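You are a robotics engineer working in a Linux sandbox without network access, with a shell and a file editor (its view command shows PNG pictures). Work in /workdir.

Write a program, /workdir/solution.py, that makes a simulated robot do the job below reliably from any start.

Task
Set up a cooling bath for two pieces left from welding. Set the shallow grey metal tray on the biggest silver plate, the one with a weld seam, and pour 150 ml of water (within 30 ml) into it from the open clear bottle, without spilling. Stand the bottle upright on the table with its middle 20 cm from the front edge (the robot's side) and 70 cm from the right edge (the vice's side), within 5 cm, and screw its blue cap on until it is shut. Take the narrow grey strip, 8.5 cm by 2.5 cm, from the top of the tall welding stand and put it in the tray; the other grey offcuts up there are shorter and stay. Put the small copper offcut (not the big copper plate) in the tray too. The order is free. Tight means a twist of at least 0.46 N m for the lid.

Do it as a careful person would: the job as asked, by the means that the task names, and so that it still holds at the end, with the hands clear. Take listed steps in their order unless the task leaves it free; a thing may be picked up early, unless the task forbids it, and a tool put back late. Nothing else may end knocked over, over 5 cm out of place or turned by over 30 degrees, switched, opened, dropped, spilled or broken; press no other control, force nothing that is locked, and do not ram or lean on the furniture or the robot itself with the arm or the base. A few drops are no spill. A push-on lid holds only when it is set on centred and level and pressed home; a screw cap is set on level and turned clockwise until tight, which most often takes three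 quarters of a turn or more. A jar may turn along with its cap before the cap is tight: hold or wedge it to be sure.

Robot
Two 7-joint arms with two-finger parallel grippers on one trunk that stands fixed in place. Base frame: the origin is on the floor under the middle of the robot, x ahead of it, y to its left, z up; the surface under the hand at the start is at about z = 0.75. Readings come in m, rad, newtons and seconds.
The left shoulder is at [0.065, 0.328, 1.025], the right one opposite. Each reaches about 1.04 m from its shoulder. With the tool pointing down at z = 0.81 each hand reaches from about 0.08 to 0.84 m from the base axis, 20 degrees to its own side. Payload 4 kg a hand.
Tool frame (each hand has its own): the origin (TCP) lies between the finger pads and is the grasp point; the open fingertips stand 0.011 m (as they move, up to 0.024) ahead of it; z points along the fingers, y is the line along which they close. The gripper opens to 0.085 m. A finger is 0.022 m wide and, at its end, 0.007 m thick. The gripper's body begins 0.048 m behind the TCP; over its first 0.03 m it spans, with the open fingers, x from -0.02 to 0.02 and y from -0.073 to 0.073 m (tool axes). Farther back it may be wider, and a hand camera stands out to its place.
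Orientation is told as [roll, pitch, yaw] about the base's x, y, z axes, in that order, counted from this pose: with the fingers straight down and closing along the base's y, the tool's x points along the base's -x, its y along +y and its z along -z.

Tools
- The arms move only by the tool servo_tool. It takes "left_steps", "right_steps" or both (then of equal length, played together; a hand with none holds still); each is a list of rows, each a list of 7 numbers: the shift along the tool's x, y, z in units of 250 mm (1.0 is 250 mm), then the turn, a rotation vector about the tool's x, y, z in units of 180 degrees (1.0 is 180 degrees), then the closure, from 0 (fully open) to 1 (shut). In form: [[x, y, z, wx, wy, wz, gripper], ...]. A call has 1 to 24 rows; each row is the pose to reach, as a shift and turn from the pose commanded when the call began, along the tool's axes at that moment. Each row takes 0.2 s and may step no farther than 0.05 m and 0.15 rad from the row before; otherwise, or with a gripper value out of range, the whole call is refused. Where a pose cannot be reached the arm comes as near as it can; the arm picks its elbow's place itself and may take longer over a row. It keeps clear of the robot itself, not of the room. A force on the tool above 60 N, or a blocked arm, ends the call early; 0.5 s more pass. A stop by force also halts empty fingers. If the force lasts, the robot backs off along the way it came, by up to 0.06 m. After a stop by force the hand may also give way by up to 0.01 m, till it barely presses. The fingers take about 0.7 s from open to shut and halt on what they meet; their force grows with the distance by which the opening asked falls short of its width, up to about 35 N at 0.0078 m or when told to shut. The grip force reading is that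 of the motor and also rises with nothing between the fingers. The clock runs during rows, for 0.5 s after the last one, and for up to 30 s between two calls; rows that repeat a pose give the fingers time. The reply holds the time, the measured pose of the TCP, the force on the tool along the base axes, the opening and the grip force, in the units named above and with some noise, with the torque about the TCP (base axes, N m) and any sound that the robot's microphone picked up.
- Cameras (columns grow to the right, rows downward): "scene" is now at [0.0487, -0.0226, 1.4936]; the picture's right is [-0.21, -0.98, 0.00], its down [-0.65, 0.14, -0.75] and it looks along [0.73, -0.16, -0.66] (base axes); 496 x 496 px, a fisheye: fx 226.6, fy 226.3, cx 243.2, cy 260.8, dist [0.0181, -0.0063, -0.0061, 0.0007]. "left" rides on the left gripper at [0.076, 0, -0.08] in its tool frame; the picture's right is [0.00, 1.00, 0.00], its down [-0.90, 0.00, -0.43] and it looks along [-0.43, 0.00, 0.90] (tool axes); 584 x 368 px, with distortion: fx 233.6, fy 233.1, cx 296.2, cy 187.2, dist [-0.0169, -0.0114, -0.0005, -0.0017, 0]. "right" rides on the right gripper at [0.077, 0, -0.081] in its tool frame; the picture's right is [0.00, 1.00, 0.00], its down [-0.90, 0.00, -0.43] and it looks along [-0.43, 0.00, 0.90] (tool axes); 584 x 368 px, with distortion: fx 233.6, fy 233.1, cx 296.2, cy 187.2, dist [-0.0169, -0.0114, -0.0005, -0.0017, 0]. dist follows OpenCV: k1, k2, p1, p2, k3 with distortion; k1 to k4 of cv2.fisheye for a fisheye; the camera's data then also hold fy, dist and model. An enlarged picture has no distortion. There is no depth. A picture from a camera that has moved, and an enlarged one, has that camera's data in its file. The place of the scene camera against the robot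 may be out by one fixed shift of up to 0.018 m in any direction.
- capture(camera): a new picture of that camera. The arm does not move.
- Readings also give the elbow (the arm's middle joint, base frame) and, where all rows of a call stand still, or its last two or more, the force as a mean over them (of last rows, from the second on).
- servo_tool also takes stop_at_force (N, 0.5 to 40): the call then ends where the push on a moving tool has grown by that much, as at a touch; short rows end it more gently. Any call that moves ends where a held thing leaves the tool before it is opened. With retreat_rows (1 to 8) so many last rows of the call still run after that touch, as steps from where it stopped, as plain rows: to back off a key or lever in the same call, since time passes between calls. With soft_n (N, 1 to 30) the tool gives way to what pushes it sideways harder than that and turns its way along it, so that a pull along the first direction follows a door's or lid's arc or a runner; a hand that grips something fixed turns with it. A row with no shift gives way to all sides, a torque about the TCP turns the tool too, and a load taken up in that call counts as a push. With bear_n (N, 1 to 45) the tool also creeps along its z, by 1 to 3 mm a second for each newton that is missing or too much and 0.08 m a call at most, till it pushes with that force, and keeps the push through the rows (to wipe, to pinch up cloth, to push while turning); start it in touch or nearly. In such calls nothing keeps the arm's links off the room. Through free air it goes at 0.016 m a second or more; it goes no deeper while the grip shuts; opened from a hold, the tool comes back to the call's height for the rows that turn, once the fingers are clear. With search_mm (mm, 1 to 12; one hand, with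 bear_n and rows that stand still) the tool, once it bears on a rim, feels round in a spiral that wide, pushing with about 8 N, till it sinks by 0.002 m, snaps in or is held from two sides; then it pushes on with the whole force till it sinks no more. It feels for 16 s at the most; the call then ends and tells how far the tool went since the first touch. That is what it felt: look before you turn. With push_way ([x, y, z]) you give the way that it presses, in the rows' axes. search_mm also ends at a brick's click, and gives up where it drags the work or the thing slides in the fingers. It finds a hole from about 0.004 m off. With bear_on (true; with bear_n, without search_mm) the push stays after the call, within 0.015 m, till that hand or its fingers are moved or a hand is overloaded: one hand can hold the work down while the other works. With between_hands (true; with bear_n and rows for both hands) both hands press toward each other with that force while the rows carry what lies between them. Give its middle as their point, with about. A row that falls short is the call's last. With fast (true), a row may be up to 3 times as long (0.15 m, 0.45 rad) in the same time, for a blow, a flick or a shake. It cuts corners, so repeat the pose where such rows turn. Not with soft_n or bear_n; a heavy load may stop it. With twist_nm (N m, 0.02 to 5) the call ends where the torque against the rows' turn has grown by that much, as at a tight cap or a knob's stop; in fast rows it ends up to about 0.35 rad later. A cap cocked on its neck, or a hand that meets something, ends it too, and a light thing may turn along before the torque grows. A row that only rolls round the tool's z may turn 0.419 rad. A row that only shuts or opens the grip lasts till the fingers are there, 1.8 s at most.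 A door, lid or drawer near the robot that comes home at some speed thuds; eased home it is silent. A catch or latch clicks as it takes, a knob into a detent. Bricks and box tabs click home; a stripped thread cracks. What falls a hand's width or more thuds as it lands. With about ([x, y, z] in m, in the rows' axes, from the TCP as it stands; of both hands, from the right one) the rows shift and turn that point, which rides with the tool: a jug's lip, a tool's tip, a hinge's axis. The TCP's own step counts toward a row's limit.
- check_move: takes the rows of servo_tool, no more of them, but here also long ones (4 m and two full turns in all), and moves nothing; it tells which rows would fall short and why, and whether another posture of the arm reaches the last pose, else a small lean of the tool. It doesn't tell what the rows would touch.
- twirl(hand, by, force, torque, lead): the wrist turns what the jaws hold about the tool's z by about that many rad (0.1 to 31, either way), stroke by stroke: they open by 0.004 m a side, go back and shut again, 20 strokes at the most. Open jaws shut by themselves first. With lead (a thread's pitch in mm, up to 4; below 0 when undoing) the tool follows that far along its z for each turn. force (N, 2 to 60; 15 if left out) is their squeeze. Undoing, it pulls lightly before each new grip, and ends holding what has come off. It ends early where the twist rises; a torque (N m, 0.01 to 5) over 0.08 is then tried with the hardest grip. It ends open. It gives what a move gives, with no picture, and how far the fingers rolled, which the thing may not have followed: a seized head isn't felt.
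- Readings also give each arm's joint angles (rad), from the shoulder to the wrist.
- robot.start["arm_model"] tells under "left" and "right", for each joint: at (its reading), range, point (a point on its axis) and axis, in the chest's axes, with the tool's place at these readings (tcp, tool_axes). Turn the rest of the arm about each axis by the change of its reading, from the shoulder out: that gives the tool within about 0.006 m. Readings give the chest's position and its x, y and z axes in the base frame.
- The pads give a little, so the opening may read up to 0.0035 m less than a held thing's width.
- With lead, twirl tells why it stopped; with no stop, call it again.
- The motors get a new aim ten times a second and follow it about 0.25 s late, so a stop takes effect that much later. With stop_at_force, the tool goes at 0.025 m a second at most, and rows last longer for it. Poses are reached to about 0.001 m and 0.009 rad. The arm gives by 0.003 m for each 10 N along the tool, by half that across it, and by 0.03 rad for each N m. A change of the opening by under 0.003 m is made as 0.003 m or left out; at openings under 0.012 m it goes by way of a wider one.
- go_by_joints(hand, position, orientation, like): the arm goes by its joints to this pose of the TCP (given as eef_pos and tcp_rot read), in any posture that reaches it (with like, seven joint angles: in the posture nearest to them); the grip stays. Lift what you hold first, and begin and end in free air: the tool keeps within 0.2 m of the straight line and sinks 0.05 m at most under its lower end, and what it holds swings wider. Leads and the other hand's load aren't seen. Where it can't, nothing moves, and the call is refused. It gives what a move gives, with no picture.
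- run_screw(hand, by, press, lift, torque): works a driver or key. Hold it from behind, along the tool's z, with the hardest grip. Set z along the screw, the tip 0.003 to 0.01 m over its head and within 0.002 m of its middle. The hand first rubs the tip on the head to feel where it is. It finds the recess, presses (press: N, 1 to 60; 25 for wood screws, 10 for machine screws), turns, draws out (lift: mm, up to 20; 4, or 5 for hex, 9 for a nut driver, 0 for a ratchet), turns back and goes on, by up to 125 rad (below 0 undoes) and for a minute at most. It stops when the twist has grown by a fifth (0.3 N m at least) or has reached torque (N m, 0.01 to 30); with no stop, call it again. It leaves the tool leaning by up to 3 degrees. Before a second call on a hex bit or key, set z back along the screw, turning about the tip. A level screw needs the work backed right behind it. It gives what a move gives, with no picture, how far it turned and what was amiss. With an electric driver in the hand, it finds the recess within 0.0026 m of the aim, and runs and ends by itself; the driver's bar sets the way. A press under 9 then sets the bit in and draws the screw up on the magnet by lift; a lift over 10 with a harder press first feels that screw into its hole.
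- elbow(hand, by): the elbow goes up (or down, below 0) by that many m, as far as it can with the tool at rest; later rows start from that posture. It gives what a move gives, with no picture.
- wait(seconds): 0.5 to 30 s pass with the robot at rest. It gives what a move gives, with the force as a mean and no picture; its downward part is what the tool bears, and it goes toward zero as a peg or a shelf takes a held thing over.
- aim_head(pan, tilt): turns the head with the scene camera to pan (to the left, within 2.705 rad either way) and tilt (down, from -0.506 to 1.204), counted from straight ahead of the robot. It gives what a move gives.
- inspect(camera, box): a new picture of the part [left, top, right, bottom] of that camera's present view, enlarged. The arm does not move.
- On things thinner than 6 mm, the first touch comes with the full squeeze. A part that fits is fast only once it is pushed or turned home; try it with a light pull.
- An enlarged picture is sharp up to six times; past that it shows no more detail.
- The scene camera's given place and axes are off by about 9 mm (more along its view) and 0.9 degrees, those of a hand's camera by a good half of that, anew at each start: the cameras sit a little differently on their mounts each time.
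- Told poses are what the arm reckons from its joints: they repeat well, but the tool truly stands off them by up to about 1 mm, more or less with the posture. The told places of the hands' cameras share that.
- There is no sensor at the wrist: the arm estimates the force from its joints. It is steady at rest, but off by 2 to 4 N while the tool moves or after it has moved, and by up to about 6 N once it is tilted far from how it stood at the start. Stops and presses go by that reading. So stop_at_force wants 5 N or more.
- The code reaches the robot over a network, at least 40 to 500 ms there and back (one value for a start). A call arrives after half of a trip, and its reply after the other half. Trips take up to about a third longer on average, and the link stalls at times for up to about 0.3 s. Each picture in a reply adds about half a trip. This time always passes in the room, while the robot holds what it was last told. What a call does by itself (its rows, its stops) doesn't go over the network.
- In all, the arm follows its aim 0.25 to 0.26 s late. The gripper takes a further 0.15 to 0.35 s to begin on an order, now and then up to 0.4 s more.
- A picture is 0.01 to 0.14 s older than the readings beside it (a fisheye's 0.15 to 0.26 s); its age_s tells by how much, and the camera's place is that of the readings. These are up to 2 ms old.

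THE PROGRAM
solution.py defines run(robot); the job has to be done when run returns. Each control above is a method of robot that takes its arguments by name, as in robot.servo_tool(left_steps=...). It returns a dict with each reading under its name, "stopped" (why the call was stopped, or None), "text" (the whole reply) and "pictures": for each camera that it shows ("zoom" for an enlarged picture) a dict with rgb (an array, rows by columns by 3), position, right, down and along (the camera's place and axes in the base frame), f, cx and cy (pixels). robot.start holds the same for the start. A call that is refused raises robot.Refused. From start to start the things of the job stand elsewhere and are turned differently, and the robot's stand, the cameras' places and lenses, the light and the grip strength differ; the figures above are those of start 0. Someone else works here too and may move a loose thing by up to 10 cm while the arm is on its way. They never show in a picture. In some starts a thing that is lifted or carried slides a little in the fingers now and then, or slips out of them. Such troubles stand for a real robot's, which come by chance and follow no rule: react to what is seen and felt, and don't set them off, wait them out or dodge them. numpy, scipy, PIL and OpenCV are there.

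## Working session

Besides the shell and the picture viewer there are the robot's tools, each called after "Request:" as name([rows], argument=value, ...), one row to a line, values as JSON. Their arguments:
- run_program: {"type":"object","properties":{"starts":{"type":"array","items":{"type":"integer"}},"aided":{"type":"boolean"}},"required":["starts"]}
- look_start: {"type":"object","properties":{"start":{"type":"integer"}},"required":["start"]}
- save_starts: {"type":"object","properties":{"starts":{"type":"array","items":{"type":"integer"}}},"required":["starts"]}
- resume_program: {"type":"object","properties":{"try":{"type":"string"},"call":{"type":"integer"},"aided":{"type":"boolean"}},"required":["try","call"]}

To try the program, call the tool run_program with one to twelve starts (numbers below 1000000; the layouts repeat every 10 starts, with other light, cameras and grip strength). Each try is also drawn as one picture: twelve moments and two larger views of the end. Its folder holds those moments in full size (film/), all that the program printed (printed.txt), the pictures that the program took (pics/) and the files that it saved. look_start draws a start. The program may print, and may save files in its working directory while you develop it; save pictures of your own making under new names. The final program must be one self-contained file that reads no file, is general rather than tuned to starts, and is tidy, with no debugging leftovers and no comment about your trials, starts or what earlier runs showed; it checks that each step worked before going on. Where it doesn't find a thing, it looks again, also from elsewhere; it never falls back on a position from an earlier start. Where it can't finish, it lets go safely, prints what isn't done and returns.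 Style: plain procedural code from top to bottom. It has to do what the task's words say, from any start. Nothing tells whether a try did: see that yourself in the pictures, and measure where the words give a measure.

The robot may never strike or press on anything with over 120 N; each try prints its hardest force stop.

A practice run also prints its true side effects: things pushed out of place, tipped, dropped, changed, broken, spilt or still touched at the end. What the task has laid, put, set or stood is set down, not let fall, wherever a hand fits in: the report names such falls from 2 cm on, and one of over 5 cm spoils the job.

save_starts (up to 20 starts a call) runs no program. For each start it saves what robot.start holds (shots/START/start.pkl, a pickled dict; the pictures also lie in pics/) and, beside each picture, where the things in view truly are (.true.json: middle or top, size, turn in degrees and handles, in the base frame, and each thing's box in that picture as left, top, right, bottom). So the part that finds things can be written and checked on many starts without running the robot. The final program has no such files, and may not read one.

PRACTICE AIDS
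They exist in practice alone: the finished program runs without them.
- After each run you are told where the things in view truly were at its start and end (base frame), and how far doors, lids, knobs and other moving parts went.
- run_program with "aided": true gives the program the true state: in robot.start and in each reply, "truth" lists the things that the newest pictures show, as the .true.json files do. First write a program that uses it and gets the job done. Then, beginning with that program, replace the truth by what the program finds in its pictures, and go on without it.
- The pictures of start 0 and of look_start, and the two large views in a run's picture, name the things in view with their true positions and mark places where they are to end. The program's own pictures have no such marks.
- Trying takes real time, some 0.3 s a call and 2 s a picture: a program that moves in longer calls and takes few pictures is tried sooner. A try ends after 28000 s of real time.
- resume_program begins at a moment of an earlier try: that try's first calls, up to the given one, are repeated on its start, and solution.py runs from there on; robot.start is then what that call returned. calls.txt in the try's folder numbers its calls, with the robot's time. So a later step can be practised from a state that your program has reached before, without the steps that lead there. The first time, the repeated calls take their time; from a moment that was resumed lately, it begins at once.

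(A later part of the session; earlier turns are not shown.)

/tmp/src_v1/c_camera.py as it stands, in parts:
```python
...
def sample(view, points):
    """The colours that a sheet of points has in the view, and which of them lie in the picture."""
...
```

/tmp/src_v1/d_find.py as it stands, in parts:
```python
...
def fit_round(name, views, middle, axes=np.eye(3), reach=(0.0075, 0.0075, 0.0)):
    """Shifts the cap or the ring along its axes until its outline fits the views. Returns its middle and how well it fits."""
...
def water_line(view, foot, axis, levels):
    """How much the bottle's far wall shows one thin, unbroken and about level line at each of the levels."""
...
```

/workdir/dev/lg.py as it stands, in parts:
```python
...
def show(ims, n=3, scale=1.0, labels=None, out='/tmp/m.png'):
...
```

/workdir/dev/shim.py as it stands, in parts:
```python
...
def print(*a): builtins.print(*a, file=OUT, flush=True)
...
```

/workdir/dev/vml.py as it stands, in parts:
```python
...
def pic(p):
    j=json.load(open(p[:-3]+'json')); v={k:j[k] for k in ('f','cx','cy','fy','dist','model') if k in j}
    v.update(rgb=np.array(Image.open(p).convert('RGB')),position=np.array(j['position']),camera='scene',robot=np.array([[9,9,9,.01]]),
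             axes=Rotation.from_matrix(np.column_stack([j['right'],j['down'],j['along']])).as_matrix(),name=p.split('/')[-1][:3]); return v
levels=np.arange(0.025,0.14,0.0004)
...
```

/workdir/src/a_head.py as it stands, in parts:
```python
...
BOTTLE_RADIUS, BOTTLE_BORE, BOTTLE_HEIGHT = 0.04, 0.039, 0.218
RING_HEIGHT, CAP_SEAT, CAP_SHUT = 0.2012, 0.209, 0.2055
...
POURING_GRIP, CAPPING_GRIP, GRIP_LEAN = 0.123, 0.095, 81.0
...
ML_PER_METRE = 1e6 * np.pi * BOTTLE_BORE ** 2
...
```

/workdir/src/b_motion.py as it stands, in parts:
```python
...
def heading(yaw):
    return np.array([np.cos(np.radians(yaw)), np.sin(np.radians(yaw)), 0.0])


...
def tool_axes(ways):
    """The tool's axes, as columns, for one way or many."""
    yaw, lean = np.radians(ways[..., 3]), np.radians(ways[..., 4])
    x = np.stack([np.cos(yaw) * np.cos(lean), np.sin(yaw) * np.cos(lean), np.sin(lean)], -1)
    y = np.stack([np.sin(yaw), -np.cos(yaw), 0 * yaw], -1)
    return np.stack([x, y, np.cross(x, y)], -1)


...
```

View /tmp/m.png

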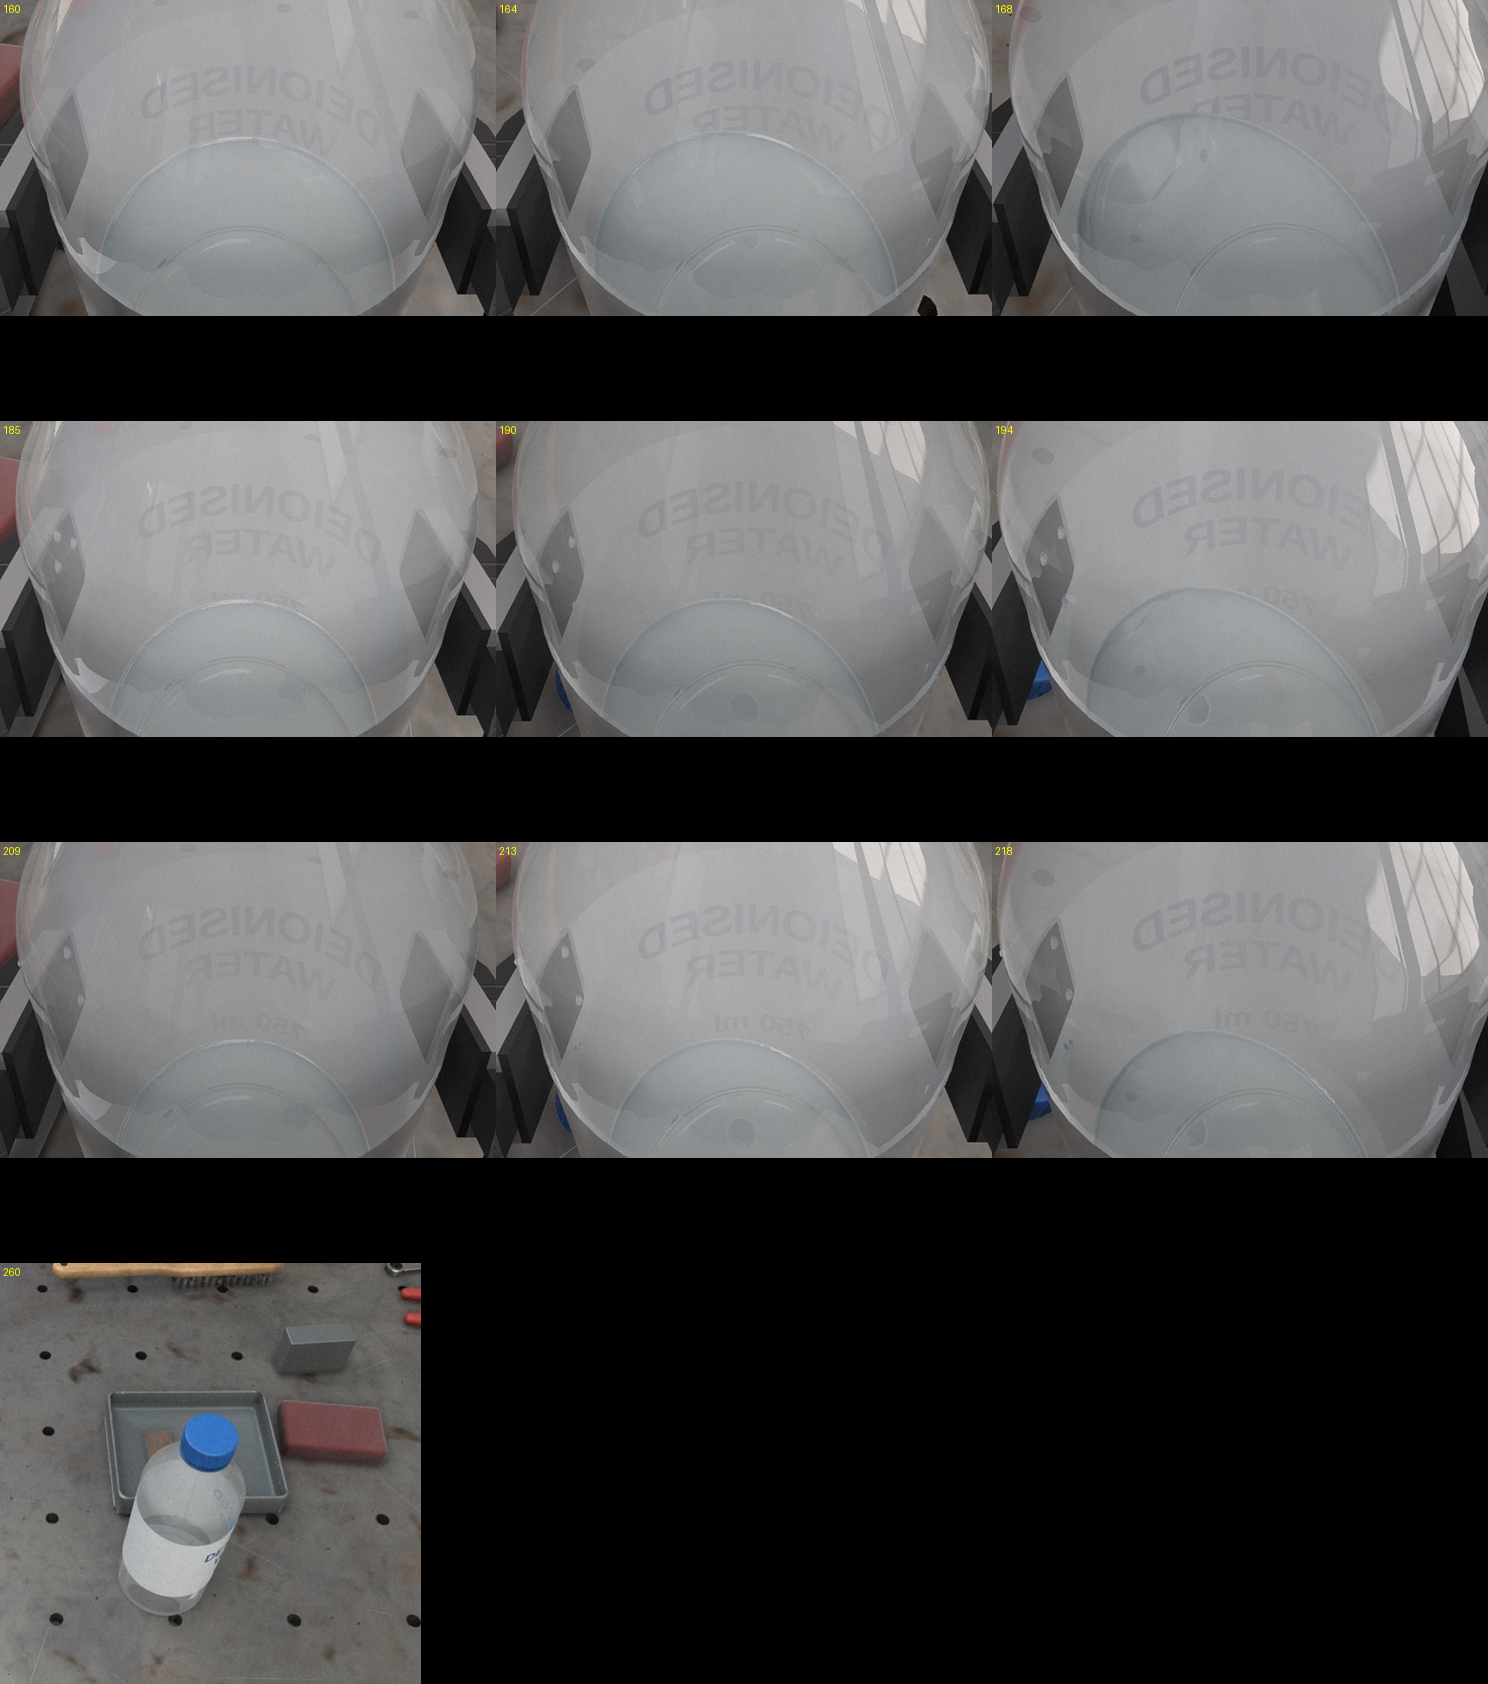

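View /tmp/m1.png

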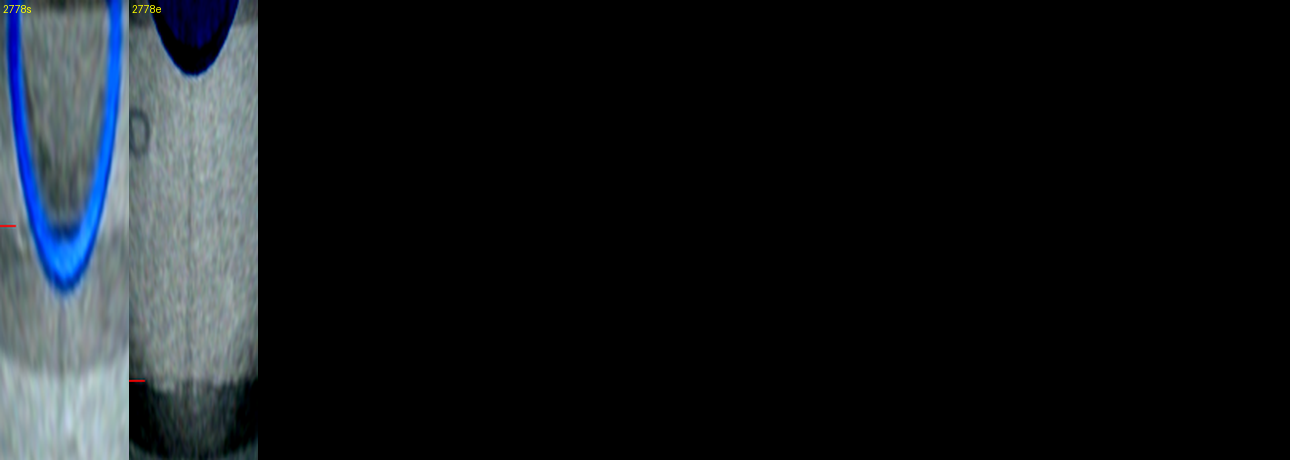

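```bash
cd /workdir && export OMP_NUM_THREADS=1; cat > dev/vml2.py <<'E'
"""Water levels in unaided runs from the left camera's close-ups: python dev/vml2.py 'pattern'"""
import sys; sys.path.insert(0,'/workdir/dev')
from vml import *
ims=[]; labs=[]
for d in sorted(glob.glob('/workdir/runs/'+sys.argv[1])):
    ps=sorted(glob.glob(d+'/pics/*.png')); v0=pic(d+'/pics/000_left.png')
    out=[]
    for a,p in zip(ps,ps[1:]):
        if not (a.endswith('left.png') and p.endswith('zoom.png')): continue
        c,v=pic(a),pic(p)
        if np.linalg.norm(c['position']-v['position'])>.002 or c['position'][2]>1.05: continue
        R=c['axes']@np.array([[0,1,0],[-.9026,0,-.4305],[-.4305,0,.9026]]); P=c['position']-R@[.076,0,-.08]
        axes=R@tool_axes(np.array([0,0,0,0,GRIP_LEAN])).T
        if axes[2,2]<.998 or not .88<P[2]<.93 or v['axes'][2,2]>-.45: continue
        pivot=P+.002*axes[:,0]; c['camera']='left'
        ring,fit=fit_round('ring',[c],pivot+axes[:,2]*(RING_HEIGHT-.123),axes,(0.012,0.004,0.028))
        foot=pivot+axes[:,2]*((ring-pivot)@axes[:,2]-RING_HEIGHT)
        r=water_line(v,foot,axes[:,2],levels)
        bearing=np.degrees(np.arctan2(*(foot-v['position'])[1::-1]))
        im,_=sample(v,foot+levels[:,None,None]*axes[:,2]+np.array([heading(bearing+x) for x in np.arange(-40,41)])*BOTTLE_BORE)
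        out.append((v['name'],round(levels[r.argmax()]*1000,1),round(r.max(),2),im))
    print(d.split('/')[-1],[(n,float(l),float(s)) for n,l,s,_ in out],'ml %.0f'%((out[0][1]-out[-1][1])*ML_PER_METRE/1000),flush=True)
    for n,l,s,im in (out[0],out[-1]):
        im=np.clip((im-np.median(im))*4+128,0,255); im[np.abs(levels*1000-l)<.21,:10]=(255,0,0)
        ims.append(im[::-1]); labs.append(d.split('start')[-1]+' '+n)
show(ims,12,1.4,labs)
E
python dev/vml2.py '026*'
```

```text
026_start2001 [('149', 84.2, 0.6200000047683716), ('172', 59.4, 0.6600000262260437), ('196', 47.8, 0.6299999952316284)] ml 174
026_start2112 [('281', 98.6, 0.7300000190734863), ('302', 76.6, 0.6800000071525574), ('331', 77.0, 0.6899999976158142), ('353', 65.8, 0.6600000262260437)] ml 157
026_start2223 [('175', 93.0, 0.6800000071525574), ('199', 72.6, 0.5600000023841858), ('222', 62.2, 0.5400000214576721)] ml 147
026_start2334 [('232', 88.6, 0.6700000166893005), ('255', 66.6, 0.6600000262260437), ('278', 60.6, 0.6100000143051147)] ml 134
026_start2445 [('172', 103.0, 0.6100000143051147), ('194', 87.0, 0.6399999856948853), ('218', 69.4, 0.6100000143051147)] ml 161
026_start2556 [('146', 75.8, 0.6700000166893005), ('170', 50.2, 0.5699999928474426), ('194', 43.4, 0.5799999833106995)] ml 155
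026_start2667 [('173', 69.8, 0.6499999761581421), ('197', 45.0, 0.6200000047683716), ('220', 36.6, 0.5899999737739563)] ml 159
026_start27183 [('170', 106.6, 0.7099999785423279), ('193', 88.2, 0.6899999976158142), ('216', 77.4, 0.6600000262260437)] ml 140
026_start2778 [('160', 83.0, 0.6499999761581421), ('185', 60.6, 0.6399999856948853), ('209', 50.6, 0.6200000047683716)] ml 155
026_start2889 [('174', 98.6, 0.6200000047683716), ('196', 77.0, 0.6000000238418579), ('220', 65.0, 0.5899999737739563)] ml 161
026_start2990 [('148', 103.4, 0.6399999856948853), ('203', 81.8, 0.6100000143051147), ('226', 72.2, 0.6100000143051147)] ml 149
026_start31415 [('148', 99.4, 0.699999988079071), ('171', 77.0, 0.6800000071525574), ('195', 65.8, 0.6800000071525574)] ml 161
```

View /tmp/m.png

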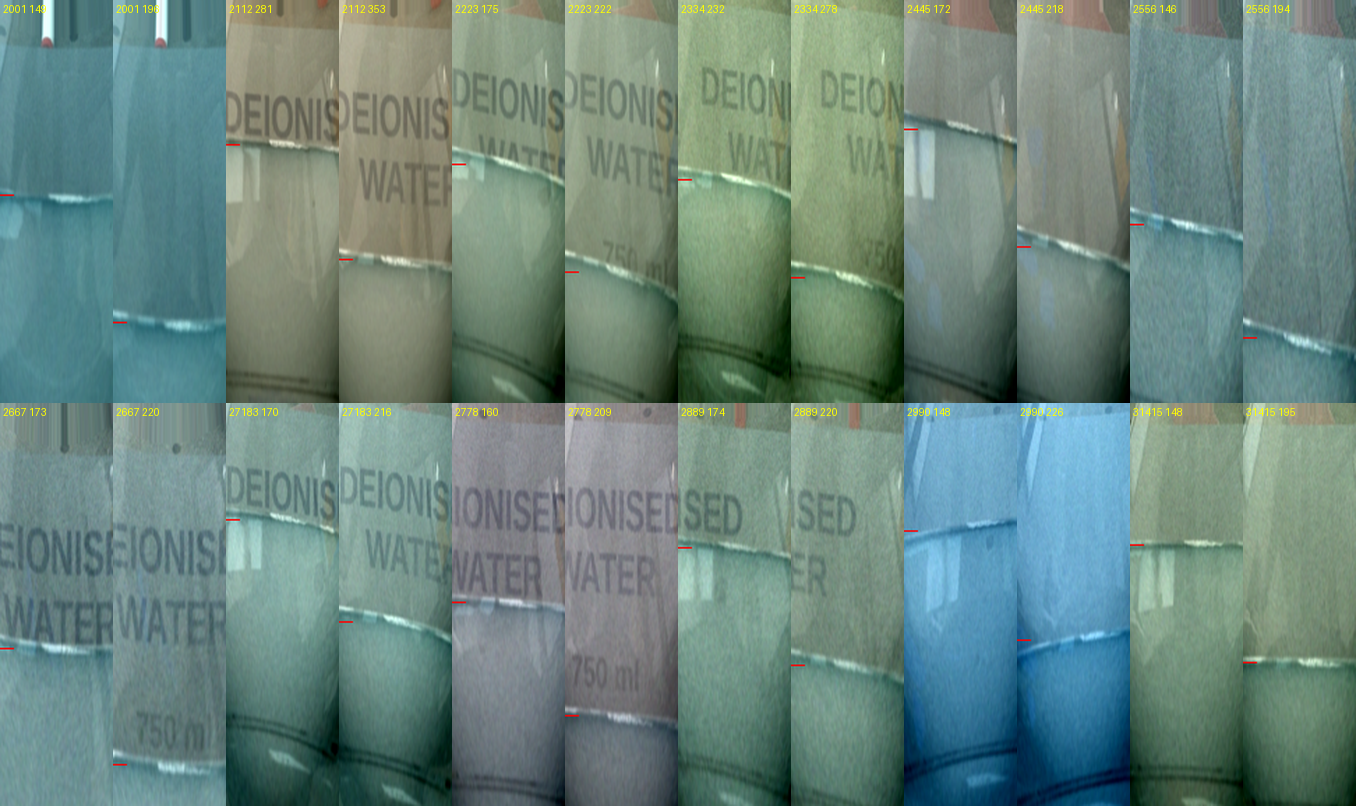

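Request:
run_program(starts=[90,91,92,93,94,95,96,97], aided=true)

```text
start 90: the program ran to its end; ended at 302 s after 106 calls; force stops 0; side effects: none; picture: runs/030_start90/film.png
truly, at the start (base frame, m): sample tray middle [0.374, 0.015, 0.765], turned -153.0 degrees; welded sample plate middle [0.542, -0.24, 0.753], turned -111.0 degrees; water bottle middle [0.356, -0.188, 0.859], turned 102.0 degrees; welding table middle [0.947, -0.126, 0.375], turned -90.0 degrees; run-off strip middle [0.622, 0.297, 1.161], turned -90.0 degrees; copper offcut middle [0.233, -0.048, 0.752], turned -21.0 degrees; stainless shim middle [0.617, 0.375, 1.161], turned -76.0 degrees; air valve middle [0.44, 0.441, 0.814], turned to 0.0 degrees (shut 0.0, open 90.0); steel offcut middle [0.715, 0.307, 1.162], turned -86.0 degrees; lid middle [0.42, -0.32, 0.758], turned -90.0 degrees; jig lever middle [0.33, 0.551, 0.819], turned to 0.0 degrees (shut 0.0, open 90.0); steel offcut middle [0.775, 0.314, 1.161], turned -88.0 degrees; scouring pad middle [0.56, -0.39, 0.761]
truly, at the end (base frame, m): sample tray middle [0.374, 0.015, 0.765], turned -153.0 degrees; welded sample plate middle [0.542, -0.24, 0.753], turned -111.0 degrees; water bottle middle [0.399, -0.199, 0.859], turned 101.0 degrees; welding table middle [0.947, -0.126, 0.375], turned -90.0 degrees; run-off strip middle [0.622, 0.297, 1.161], turned -90.0 degrees; copper offcut middle [0.233, -0.048, 0.752], turned -21.0 degrees; stainless shim middle [0.617, 0.375, 1.161], turned -76.0 degrees; lid middle [0.399, -0.199, 0.964], turned 58.0 degrees; air valve middle [0.44, 0.441, 0.814], turned to 0.0 degrees (shut 0.0, open 90.0); jig lever middle [0.33, 0.551, 0.819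], turned to 0.0 degrees (shut 0.0, open 90.0); steel offcut middle [0.715, 0.307, 1.162], turned -86.0 degrees; marker pen middle [0.54, -0.57, 0.759], turned -75.0 degrees; scouring pad middle [0.56, -0.39, 0.761]; steel offcut middle [0.775, 0.314, 1.161], turned -88.0 degrees; steel block middle [0.66, -0.39, 0.775], turned -85.0 degrees
truly, parts that move: air valve turns from 0 (shut) to 90 (open) degrees: 0 at the start, 0 to 0 on the way, 0 at the end; jig lever turns from 0 (shut) to 90 (open) degrees: 0 at the start, 0 to 0 on the way, 0 at the end; vice screw handle turns from 0 (shut) to 2448 (open) degrees: 0 at the start, 0 to 0 on the way, 0 at the end; vice jaw slides from 0 (shut) to 34 (open) mm: 0 at the start, 0 to 0 on the way, 0 at the end
drop at row 13 of 24 [0.23 0.6  0.28]
cap [0.43, -0.306, 0.758] 0
tighten True

start 91: the program ran to its end; ended at 257 s after 103 calls; force stops 0; side effects: none; picture: runs/030_start91/film.png
truly, at the start (base frame, m): sample tray middle [0.331, 0.083, 0.765], turned 64.0 degrees; welded sample plate middle [0.695, -0.24, 0.753], turned 89.0 degrees; water bottle middle [0.39, -0.207, 0.859], turned -127.0 degrees; welding table middle [0.997, -0.126, 0.375], turned -90.0 degrees; run-off strip middle [0.672, 0.297, 1.161], turned -90.0 degrees; copper offcut middle [0.282, -0.067, 0.752], turned -12.0 degrees; stainless shim middle [0.667, 0.375, 1.161], turned -76.0 degrees; air valve middle [0.49, 0.441, 0.814], turned to 0.0 degrees (shut 0.0, open 90.0); jig lever middle [0.38, 0.551, 0.819], turned to 0.0 degrees (shut 0.0, open 90.0); lid middle [0.47, -0.32, 0.758], turned -90.0 degrees; steel offcut middle [0.765, 0.307, 1.162], turned -86.0 degrees; scouring pad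 middle [0.61, -0.39, 0.761]
truly, at the end (base frame, m): sample tray middle [0.331, 0.083, 0.765], turned 64.0 degrees; welded sample plate middle [0.695, -0.24, 0.753], turned 89.0 degrees; water bottle middle [0.451, -0.199, 0.859], turned -127.0 degrees; welding table middle [0.997, -0.126, 0.375], turned -90.0 degrees; run-off strip middle [0.672, 0.297, 1.161], turned -90.0 degrees; copper offcut middle [0.282, -0.067, 0.752], turned -12.0 degrees; stainless shim middle [0.667, 0.375, 1.161], turned -76.0 degrees; lid middle [0.451, -0.199, 0.964], turned -47.0 degrees; air valve middle [0.49, 0.441, 0.814], turned to 0.0 degrees (shut 0.0, open 90.0); jig lever middle [0.38, 0.551, 0.819], turned to 0.0 degrees (shut 0.0, open 90.0); marker pen middle [0.59, -0.57, 0.759], turned -75.0 degrees; steel offcut middle [0.765, 0.307, 1.162], turned -86.0 degrees; scouring pad middle [0.61, -0.39, 0.761]
truly, parts that move: air valve turns from 0 (shut) to 90 (open) degrees: 0 at the start, 0 to 0 on the way, 0 at the end; jig lever turns from 0 (shut) to 90 (open) degrees: 0 at the start, 0 to 0 on the way, 0 at the end; vice screw handle turns from 0 (shut) to 2448 (open) degrees: 0 at the start, 0 to 0 on the way, 0 at the end; vice jaw slides from 0 (shut) to 34 (open) mm: 0 at the start, 0 to 0 on the way, 0 at the end
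drop at row 11 of 24 [0.22 0.58 0.27]
cap [0.474, -0.32, 0.758] 0
tighten True

start 92: the program ran to its end; ended at 299 s after 133 calls; force stops 0; side effects: none; picture: runs/030_start92/film.png
truly, at the start (base frame, m): sample tray middle [0.373, 0.271, 0.765], turned 2.0 degrees; welded sample plate middle [0.564, -0.179, 0.753], turned -3.0 degrees; water bottle middle [0.344, 0.033, 0.859], turned 4.0 degrees; welding table middle [0.947, -0.076, 0.375], turned -90.0 degrees; run-off strip middle [0.622, 0.347, 1.161], turned -90.0 degrees; copper offcut middle [0.319, -0.071, 0.752], turned -34.0 degrees; stainless shim middle [0.617, 0.425, 1.161], turned -76.0 degrees; steel offcut middle [0.715, 0.357, 1.162], turned -86.0 degrees; air valve middle [0.44, 0.491, 0.814], turned to 0.0 degrees (shut 0.0, open 90.0); lid middle [0.42, -0.27, 0.758], turned -90.0 degrees; steel offcut middle [0.775, 0.364, 1.161], turned -88.0 degrees; jig lever middle [0.33, 0.601, 0.819], turned to 0.0 degrees (shut 0.0, open 90.0); scouring pad middle [0.56, -0.34, 0.761]; marker pen middle [0.54, -0.52, 0.759], turned -75.0 degrees
truly, at the end (base frame, m): sample tray middle [0.373, 0.271, 0.765], turned 2.0 degrees; welded sample plate middle [0.564, -0.179, 0.753], turned -3.0 degrees; water bottle middle [0.401, -0.145, 0.859], turned 11.0 degrees; welding table middle [0.947, -0.076, 0.375], turned -90.0 degrees; run-off strip middle [0.622, 0.347, 1.161], turned -90.0 degrees; copper offcut middle [0.319, -0.071, 0.752], turned -34.0 degrees; stainless shim middle [0.617, 0.425, 1.161], turned -76.0 degrees; air valve middle [0.44, 0.491, 0.814], turned to 0.0 degrees (shut 0.0, open 90.0); steel offcut middle [0.715, 0.357, 1.162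], turned -86.0 degrees; marker pen middle [0.54, -0.52, 0.759], turned -75.0 degrees; lid middle [0.401, -0.145, 0.964], turned -20.0 degrees; jig lever middle [0.33, 0.601, 0.819], turned to 0.0 degrees (shut 0.0, open 90.0); scouring pad middle [0.56, -0.34, 0.761]; steel offcut middle [0.775, 0.364, 1.161], turned -88.0 degrees; vice screw handle middle [0.534, -0.779, 0.816], turned to 0.0 degrees (shut 0.0, open 2448.0); vice jaw middle [0.603, -0.76, 0.822], slid to 0.0 (shut 0.0, open 0.034)
truly, parts that move: air valve turns from 0 (shut) to 90 (open) degrees: 0 at the start, 0 to 0 on the way, 0 at the end; jig lever turns from 0 (shut) to 90 (open) degrees: 0 at the start, 0 to 0 on the way, 0 at the end; vice screw handle turns from 0 (shut) to 2448 (open) degrees: 0 at the start, 0 to 0 on the way, 0 at the end; vice jaw slides from 0 (shut) to 34 (open) mm: 0 at the start, 0 to 0 on the way, 0 at the end
drop at row 15 of 24 [0.24 0.62 0.28]
cap [0.441, -0.227, 0.758] 0
tighten True

start 93: the program ran to its end; ended at 242 s after 105 calls; force stops 0; side effects: none; picture: runs/030_start93/film.png
truly, at the start (base frame, m): sample tray middle [0.284, 0.214, 0.765], turned -165.0 degrees; welded sample plate middle [0.649, -0.229, 0.753], turned 155.0 degrees; water bottle middle [0.408, -0.153, 0.859], turned 16.0 degrees; welding table middle [0.947, -0.176, 0.375], turned -90.0 degrees; run-off strip middle [0.622, 0.247, 1.161], turned -90.0 degrees; copper offcut middle [0.428, 0.072, 0.752], turned 59.0 degrees; stainless shim middle [0.617, 0.325, 1.161], turned -76.0 degrees; air valve middle [0.44, 0.391, 0.814], turned to 0.0 degrees (shut 0.0, open 90.0); steel offcut middle [0.715, 0.257, 1.162], turned -86.0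 degrees; jig lever middle [0.33, 0.501, 0.819], turned to 0.0 degrees (shut 0.0, open 90.0); lid middle [0.42, -0.37, 0.758], turned -90.0 degrees; steel offcut middle [0.775, 0.264, 1.161], turned -88.0 degrees; scouring pad middle [0.56, -0.44, 0.761]
truly, at the end (base frame, m): sample tray middle [0.284, 0.214, 0.765], turned -165.0 degrees; welded sample plate middle [0.649, -0.229, 0.753], turned 155.0 degrees; water bottle middle [0.4, -0.251, 0.859], turned 13.0 degrees; welding table middle [0.947, -0.176, 0.375], turned -90.0 degrees; run-off strip middle [0.622, 0.247, 1.161], turned -90.0 degrees; copper offcut middle [0.428, 0.072, 0.752], turned 59.0 degrees; stainless shim middle [0.617, 0.325, 1.161], turned -76.0 degrees; lid middle [0.4, -0.251, 0.963], turned -48.0 degrees; air valve middle [0.44, 0.391, 0.814], turned to 0.0 degrees (shut 0.0, open 90.0); jig lever middle [0.33, 0.501, 0.819], turned to 0.0 degrees (shut 0.0, open 90.0); steel offcut middle [0.715, 0.257, 1.162], turned -86.0 degrees; scouring pad middle [0.56, -0.44, 0.761]; marker pen middle [0.54, -0.62, 0.759], turned -75.0 degrees; steel block middle [0.66, -0.44, 0.775], turned -85.0 degrees; steel offcut middle [0.775, 0.264, 1.161], turned -88.0 degrees
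truly, parts that move: air valve turns from 0 (shut) to 90 (open) degrees: 0 at the start, 0 to 0 on the way, 0 at the end; jig lever turns from 0 (shut) to 90 (open) degrees: 0 at the start, 0 to 0 on the way, 0 at the end; vice screw handle turns from 0 (shut) to 2448 (open) degrees: 0 at the start, 0 to 0 on the way, 0 at the end; vice jaw slides from 0 (shut) to 34 (open) mm: 0 at the start, 0 to 0 on the way, 0 at the end
drop at row 13 of 24 [0.23 0.6  0.28]
cap [0.426, -0.362, 0.758] 0
tighten True

start 94: the program ran to its end; ended at 1520 s after 888 calls; force stops 0; side effects: none; picture: runs/030_start94/film.png
truly, at the start (base frame, m): sample tray middle [0.271, 0.131, 0.765], turned 52.0 degrees; welded sample plate middle [0.673, -0.181, 0.753], turned 100.0 degrees; water bottle middle [0.243, -0.073, 0.859], turned 21.0 degrees; welding table middle [0.947, -0.126, 0.375], turned -90.0 degrees; run-off strip middle [0.622, 0.297, 1.161], turned -90.0 degrees; copper offcut middle [0.357, -0.322, 0.752], turned 9.0 degrees; stainless shim middle [0.617, 0.375, 1.161], turned -76.0 degrees; air valve middle [0.44, 0.441, 0.814], turned to 0.0 degrees (shut 0.0, open 90.0); steel offcut middle [0.715, 0.307, 1.162], turned -86.0 degrees; lid middle [0.42, -0.32, 0.758], turned -90.0 degrees; jig lever middle [0.33, 0.551, 0.819], turned to 0.0 degrees (shut 0.0, open 90.0); steel offcut middle [0.775, 0.314, 1.161], turned -88.0 degrees; scouring pad middle [0.56, -0.39, 0.761]
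truly, at the end (base frame, m): sample tray middle [0.271, 0.131, 0.765], turned 52.0 degrees; welded sample plate middle [0.673, -0.181, 0.753], turned 100.0 degrees; water bottle middle [0.404, -0.198, 0.859], turned 127.0 degrees; welding table middle [0.947, -0.126, 0.375], turned -90.0 degrees; run-off strip middle [0.622, 0.297, 1.161], turned -90.0 degrees; copper offcut middle [0.357, -0.322, 0.752], turned 9.0 degrees; stainless shim middle [0.617, 0.375, 1.161], turned -76.0 degrees; air valve middle [0.44, 0.441, 0.814], turned to 0.0 degrees (shut 0.0, open 90.0); jig lever middle [0.33, 0.551, 0.819], turned to 0.0 degrees (shut 0.0, open 90.0); steel offcut middle [0.715, 0.307, 1.162], turned -86.0 degrees; lid middle [0.525, -0.362, 0.77], turned -85.0 degrees; marker pen middle [0.54, -0.57, 0.759], turned -75.0 degrees; scouring pad middle [0.562, -0.391, 0.761]; steel offcut middle [0.775, 0.314, 1.161], turned -88.0 degrees; steel block middle [0.66, -0.39, 0.775], turned -85.0 degrees
truly, parts that move: air valve turns from 0 (shut) to 90 (open) degrees: 0 at the start, 0 to 0 on the way, 0 at the end; jig lever turns from 0 (shut) to 90 (open) degrees: 0 at the start, 0 to 0 on the way, 0 at the end; vice screw handle turns from 0 (shut) to 2448 (open) degrees: 0 at the start, 0 to 0 on the way, 0 at the end; vice jaw slides from 0 (shut) to 34 (open) mm: 0 at the start, 0 to 0 on the way, 0 at the end
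drop at row 12 of 24 [0.22 0.59 0.28]
cap [0.525, -0.362, 0.77] 50
TROUBLE RuntimeError: it could not be set on the neck
TROUBLE RuntimeError: it could not be set on the neck
TROUBLE RuntimeError: it could not be set on the neck

start 95: the program ran to its end; ended at 1443 s after 749 calls; force stops 0; side effects: none; picture: runs/030_start95/film.png
truly, at the start (base frame, m): sample tray middle [0.287, 0.083, 0.765], turned 152.0 degrees; welded sample plate middle [0.652, -0.192, 0.753], turned 84.0 degrees; water bottle middle [0.459, -0.098, 0.859], turned -99.0 degrees; welding table middle [0.947, -0.176, 0.375], turned -90.0 degrees; run-off strip middle [0.622, 0.247, 1.161], turned -90.0 degrees; copper offcut middle [0.231, -0.152, 0.752], turned 24.0 degrees; stainless shim middle [0.617, 0.325, 1.161], turned -76.0 degrees; air valve middle [0.44, 0.391, 0.814], turned to 0.0 degrees (shut 0.0, open 90.0); steel offcut middle [0.715, 0.257, 1.162], turned -86.0 degrees; jig lever middle [0.33, 0.501, 0.819], turned to 0.0 degrees (shut 0.0, open 90.0); lid middle [0.42, -0.37, 0.758], turned -90.0 degrees; steel offcut middle [0.775, 0.264, 1.161], turned -88.0 degrees; scouring pad middle [0.56, -0.44, 0.761]
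truly, at the end (base frame, m): sample tray middle [0.287, 0.083, 0.765], turned 152.0 degrees; welded sample plate middle [0.652, -0.192, 0.753], turned 84.0 degrees; water bottle middle [0.387, -0.251, 0.859], turned -161.0 degrees; welding table middle [0.947, -0.176, 0.375], turned -90.0 degrees; run-off strip middle [0.622, 0.247, 1.161], turned -90.0 degrees; copper offcut middle [0.231, -0.152, 0.752], turned 24.0 degrees; stainless shim middle [0.617, 0.325, 1.161], turned -76.0 degrees; air valve middle [0.44, 0.391, 0.814], turned to 0.0 degrees (shut 0.0, open 90.0); jig lever middle [0.33, 0.501, 0.819], turned to 0.0 degrees (shut 0.0, open 90.0); steel offcut middle [0.715, 0.257, 1.162], turned -86.0 degrees; scouring pad middle [0.56, -0.44, 0.761]; marker pen middle [0.54, -0.62, 0.759], turned -75.0 degrees; steel block middle [0.66, -0.44, 0.775], turned -85.0 degrees; steel offcut middle [0.775, 0.264, 1.161], turned -88.0 degrees
truly, parts that move: air valve turns from 0 (shut) to 90 (open) degrees: 0 at the start, 0 to 0 on the way, 0 at the end; jig lever turns from 0 (shut) to 90 (open) degrees: 0 at the start, 0 to 0 on the way, 0 at the end; vice screw handle turns from 0 (shut) to 2448 (open) degrees: 0 at the start, 0 to 0 on the way, 0 at the end; vice jaw slides from 0 (shut) to 34 (open) mm: 0 at the start, 0 to 0 on the way, 0 at the end
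drop at row 21 of 24 [0.2  0.69 0.28]
cap [0.758, -0.404, 0.769] 89
TROUBLE RuntimeError: it could not be set on the neck
TROUBLE RuntimeError: it could not be set on the neck
TROUBLE RuntimeError: it could not be set on the neck

start 96: the program ran to its end; ended at 252 s after 105 calls; force stops 0; side effects: none; picture: runs/030_start96/film.png
truly, at the start (base frame, m): sample tray middle [0.425, 0.283, 0.765], turned 17.0 degrees; welded sample plate middle [0.651, -0.136, 0.753], turned 83.0 degrees; water bottle middle [0.452, -0.023, 0.859], turned 168.0 degrees; welding table middle [0.947, -0.076, 0.375], turned -90.0 degrees; run-off strip middle [0.622, 0.347, 1.161], turned -90.0 degrees; copper offcut middle [0.263, -0.108, 0.752], turned -178.0 degrees; stainless shim middle [0.617, 0.425, 1.161], turned -76.0 degrees; steel offcut middle [0.715, 0.357, 1.162], turned -86.0 degrees; air valve middle [0.44, 0.491, 0.814], turned to 0.0 degrees (shut 0.0, open 90.0); lid middle [0.42, -0.27, 0.758], turned -90.0 degrees; steel offcut middle [0.775, 0.364, 1.161], turned -88.0 degrees; jig lever middle [0.33, 0.601, 0.819], turned to 0.0 degrees (shut 0.0, open 90.0); scouring pad middle [0.56, -0.34, 0.761]; marker pen middle [0.54, -0.52, 0.759], turned -75.0 degrees
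truly, at the end (base frame, m): sample tray middle [0.425, 0.283, 0.765], turned 17.0 degrees; welded sample plate middle [0.651, -0.136, 0.753], turned 83.0 degrees; water bottle middle [0.398, -0.149, 0.859], turned 161.0 degrees; welding table middle [0.947, -0.076, 0.375], turned -90.0 degrees; run-off strip middle [0.622, 0.347, 1.161], turned -90.0 degrees; copper offcut middle [0.263, -0.108, 0.752], turned -178.0 degrees; stainless shim middle [0.617, 0.425, 1.161], turned -76.0 degrees; air valve middle [0.44, 0.491, 0.814], turned to 0.0 degrees (shut 0.0, open 90.0); steel offcut middle [0.715, 0.357, 1.162], turned -86.0 degrees; lid middle [0.398, -0.149, 0.963], turned -51.0 degrees; marker pen middle [0.54, -0.52, 0.759], turned -75.0 degrees; jig lever middle [0.33, 0.601, 0.819], turned to 0.0 degrees (shut 0.0, open 90.0); steel offcut middle [0.775, 0.364, 1.161], turned -88.0 degrees; scouring pad middle [0.56, -0.34, 0.761]; vice screw handle middle [0.534, -0.779, 0.816], turned to 0.0 degrees (shut 0.0, open 2448.0); vice jaw middle [0.603, -0.76, 0.822], slid to 0.0 (shut 0.0, open 0.034)
truly, parts that move: air valve turns from 0 (shut) to 90 (open) degrees: 0 at the start, 0 to 0 on the way, 0 at the end; jig lever turns from 0 (shut) to 90 (open) degrees: 0 at the start, 0 to 0 on the way, 0 at the end; vice screw handle turns from 0 (shut) to 2448 (open) degrees: 0 at the start, 0 to 0 on the way, 0 at the end; vice jaw slides from 0 (shut) to 34 (open) mm: 0 at the start, 0 to 0 on the way, 0 at the end
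drop at row 4 of 24 [0.22 0.58 0.13]
cap [0.421, -0.272, 0.758] 0
tighten True

start 97: the program ran to its end; ended at 494 s after 114 calls; force stops 0; side effects: water bottle is still touched; water bottle/cap is still touched; picture: runs/030_start97/film.png
truly, at the start (base frame, m): sample tray middle [0.39, 0.253, 0.765], turned -31.0 degrees; welded sample plate middle [0.609, -0.144, 0.753], turned 29.0 degrees; water bottle middle [0.442, -0.023, 0.859], turned -8.0 degrees; welding table middle [0.997, -0.126, 0.375], turned -90.0 degrees; run-off strip middle [0.672, 0.297, 1.161], turned -90.0 degrees; copper offcut middle [0.276, -0.237, 0.752], turned -54.0 degrees; stainless shim middle [0.667, 0.375, 1.161], turned -76.0 degrees; air valve middle [0.49, 0.441, 0.814], turned to 0.0 degrees (shut 0.0, open 90.0); jig lever middle [0.38, 0.551, 0.819], turned to 0.0 degrees (shut 0.0, open 90.0); lid middle [0.47, -0.32, 0.758], turned -90.0 degrees; steel offcut middle [0.765, 0.307, 1.162], turned -86.0 degrees; scouring pad middle [0.61, -0.39, 0.761]
truly, at the end (base frame, m): sample tray middle [0.39, 0.253, 0.765], turned -31.0 degrees; welded sample plate middle [0.609, -0.144, 0.753], turned 29.0 degrees; water bottle middle [0.449, -0.2, 0.859], turned -2.0 degrees; welding table middle [0.997, -0.126, 0.375], turned -90.0 degrees; run-off strip middle [0.672, 0.297, 1.161], turned -90.0 degrees; copper offcut middle [0.276, -0.237, 0.752], turned -54.0 degrees; lid middle [0.448, -0.199, 1.016], turned 142.0 degrees; scouring pad middle [0.61, -0.39, 0.761]; 3 mm test coupon middle [0.65, -0.005, 0.751], turned -88.0 degrees; steel block middle [0.71, -0.39, 0.775], turned -85.0 degrees; 3 mm test coupon middle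 [0.65, 0.065, 0.751], turned -93.0 degrees; 1.5 mm test coupon middle [0.765, -0.005, 0.751], turned -91.0 degrees; 3 mm test coupon middle [0.65, 0.135, 0.751], turned -89.0 degrees; wire brush middle [0.835, -0.25, 0.77], turned -86.0 degrees; marker pen middle [0.59, -0.57, 0.759], turned -75.0 degrees; 1.5 mm test coupon middle [0.765, 0.065, 0.751], turned -87.0 degrees
truly, parts that move: air valve turns from 0 (shut) to 90 (open) degrees: 0 at the start, 0 to 0 on the way, 0 at the end; jig lever turns from 0 (shut) to 90 (open) degrees: 0 at the start, 0 to 0 on the way, 0 at the end; vice screw handle turns from 0 (shut) to 2448 (open) degrees: 0 at the start, 0 to 0 on the way, 0 at the end; vice jaw slides from 0 (shut) to 34 (open) mm: 0 at the start, 0 to 0 on the way, 0 at the end
drop at row 13 of 24 [0.23 0.6  0.28]
cap [0.582, -0.264, 0.758] 180
tighten False
tighten False
```

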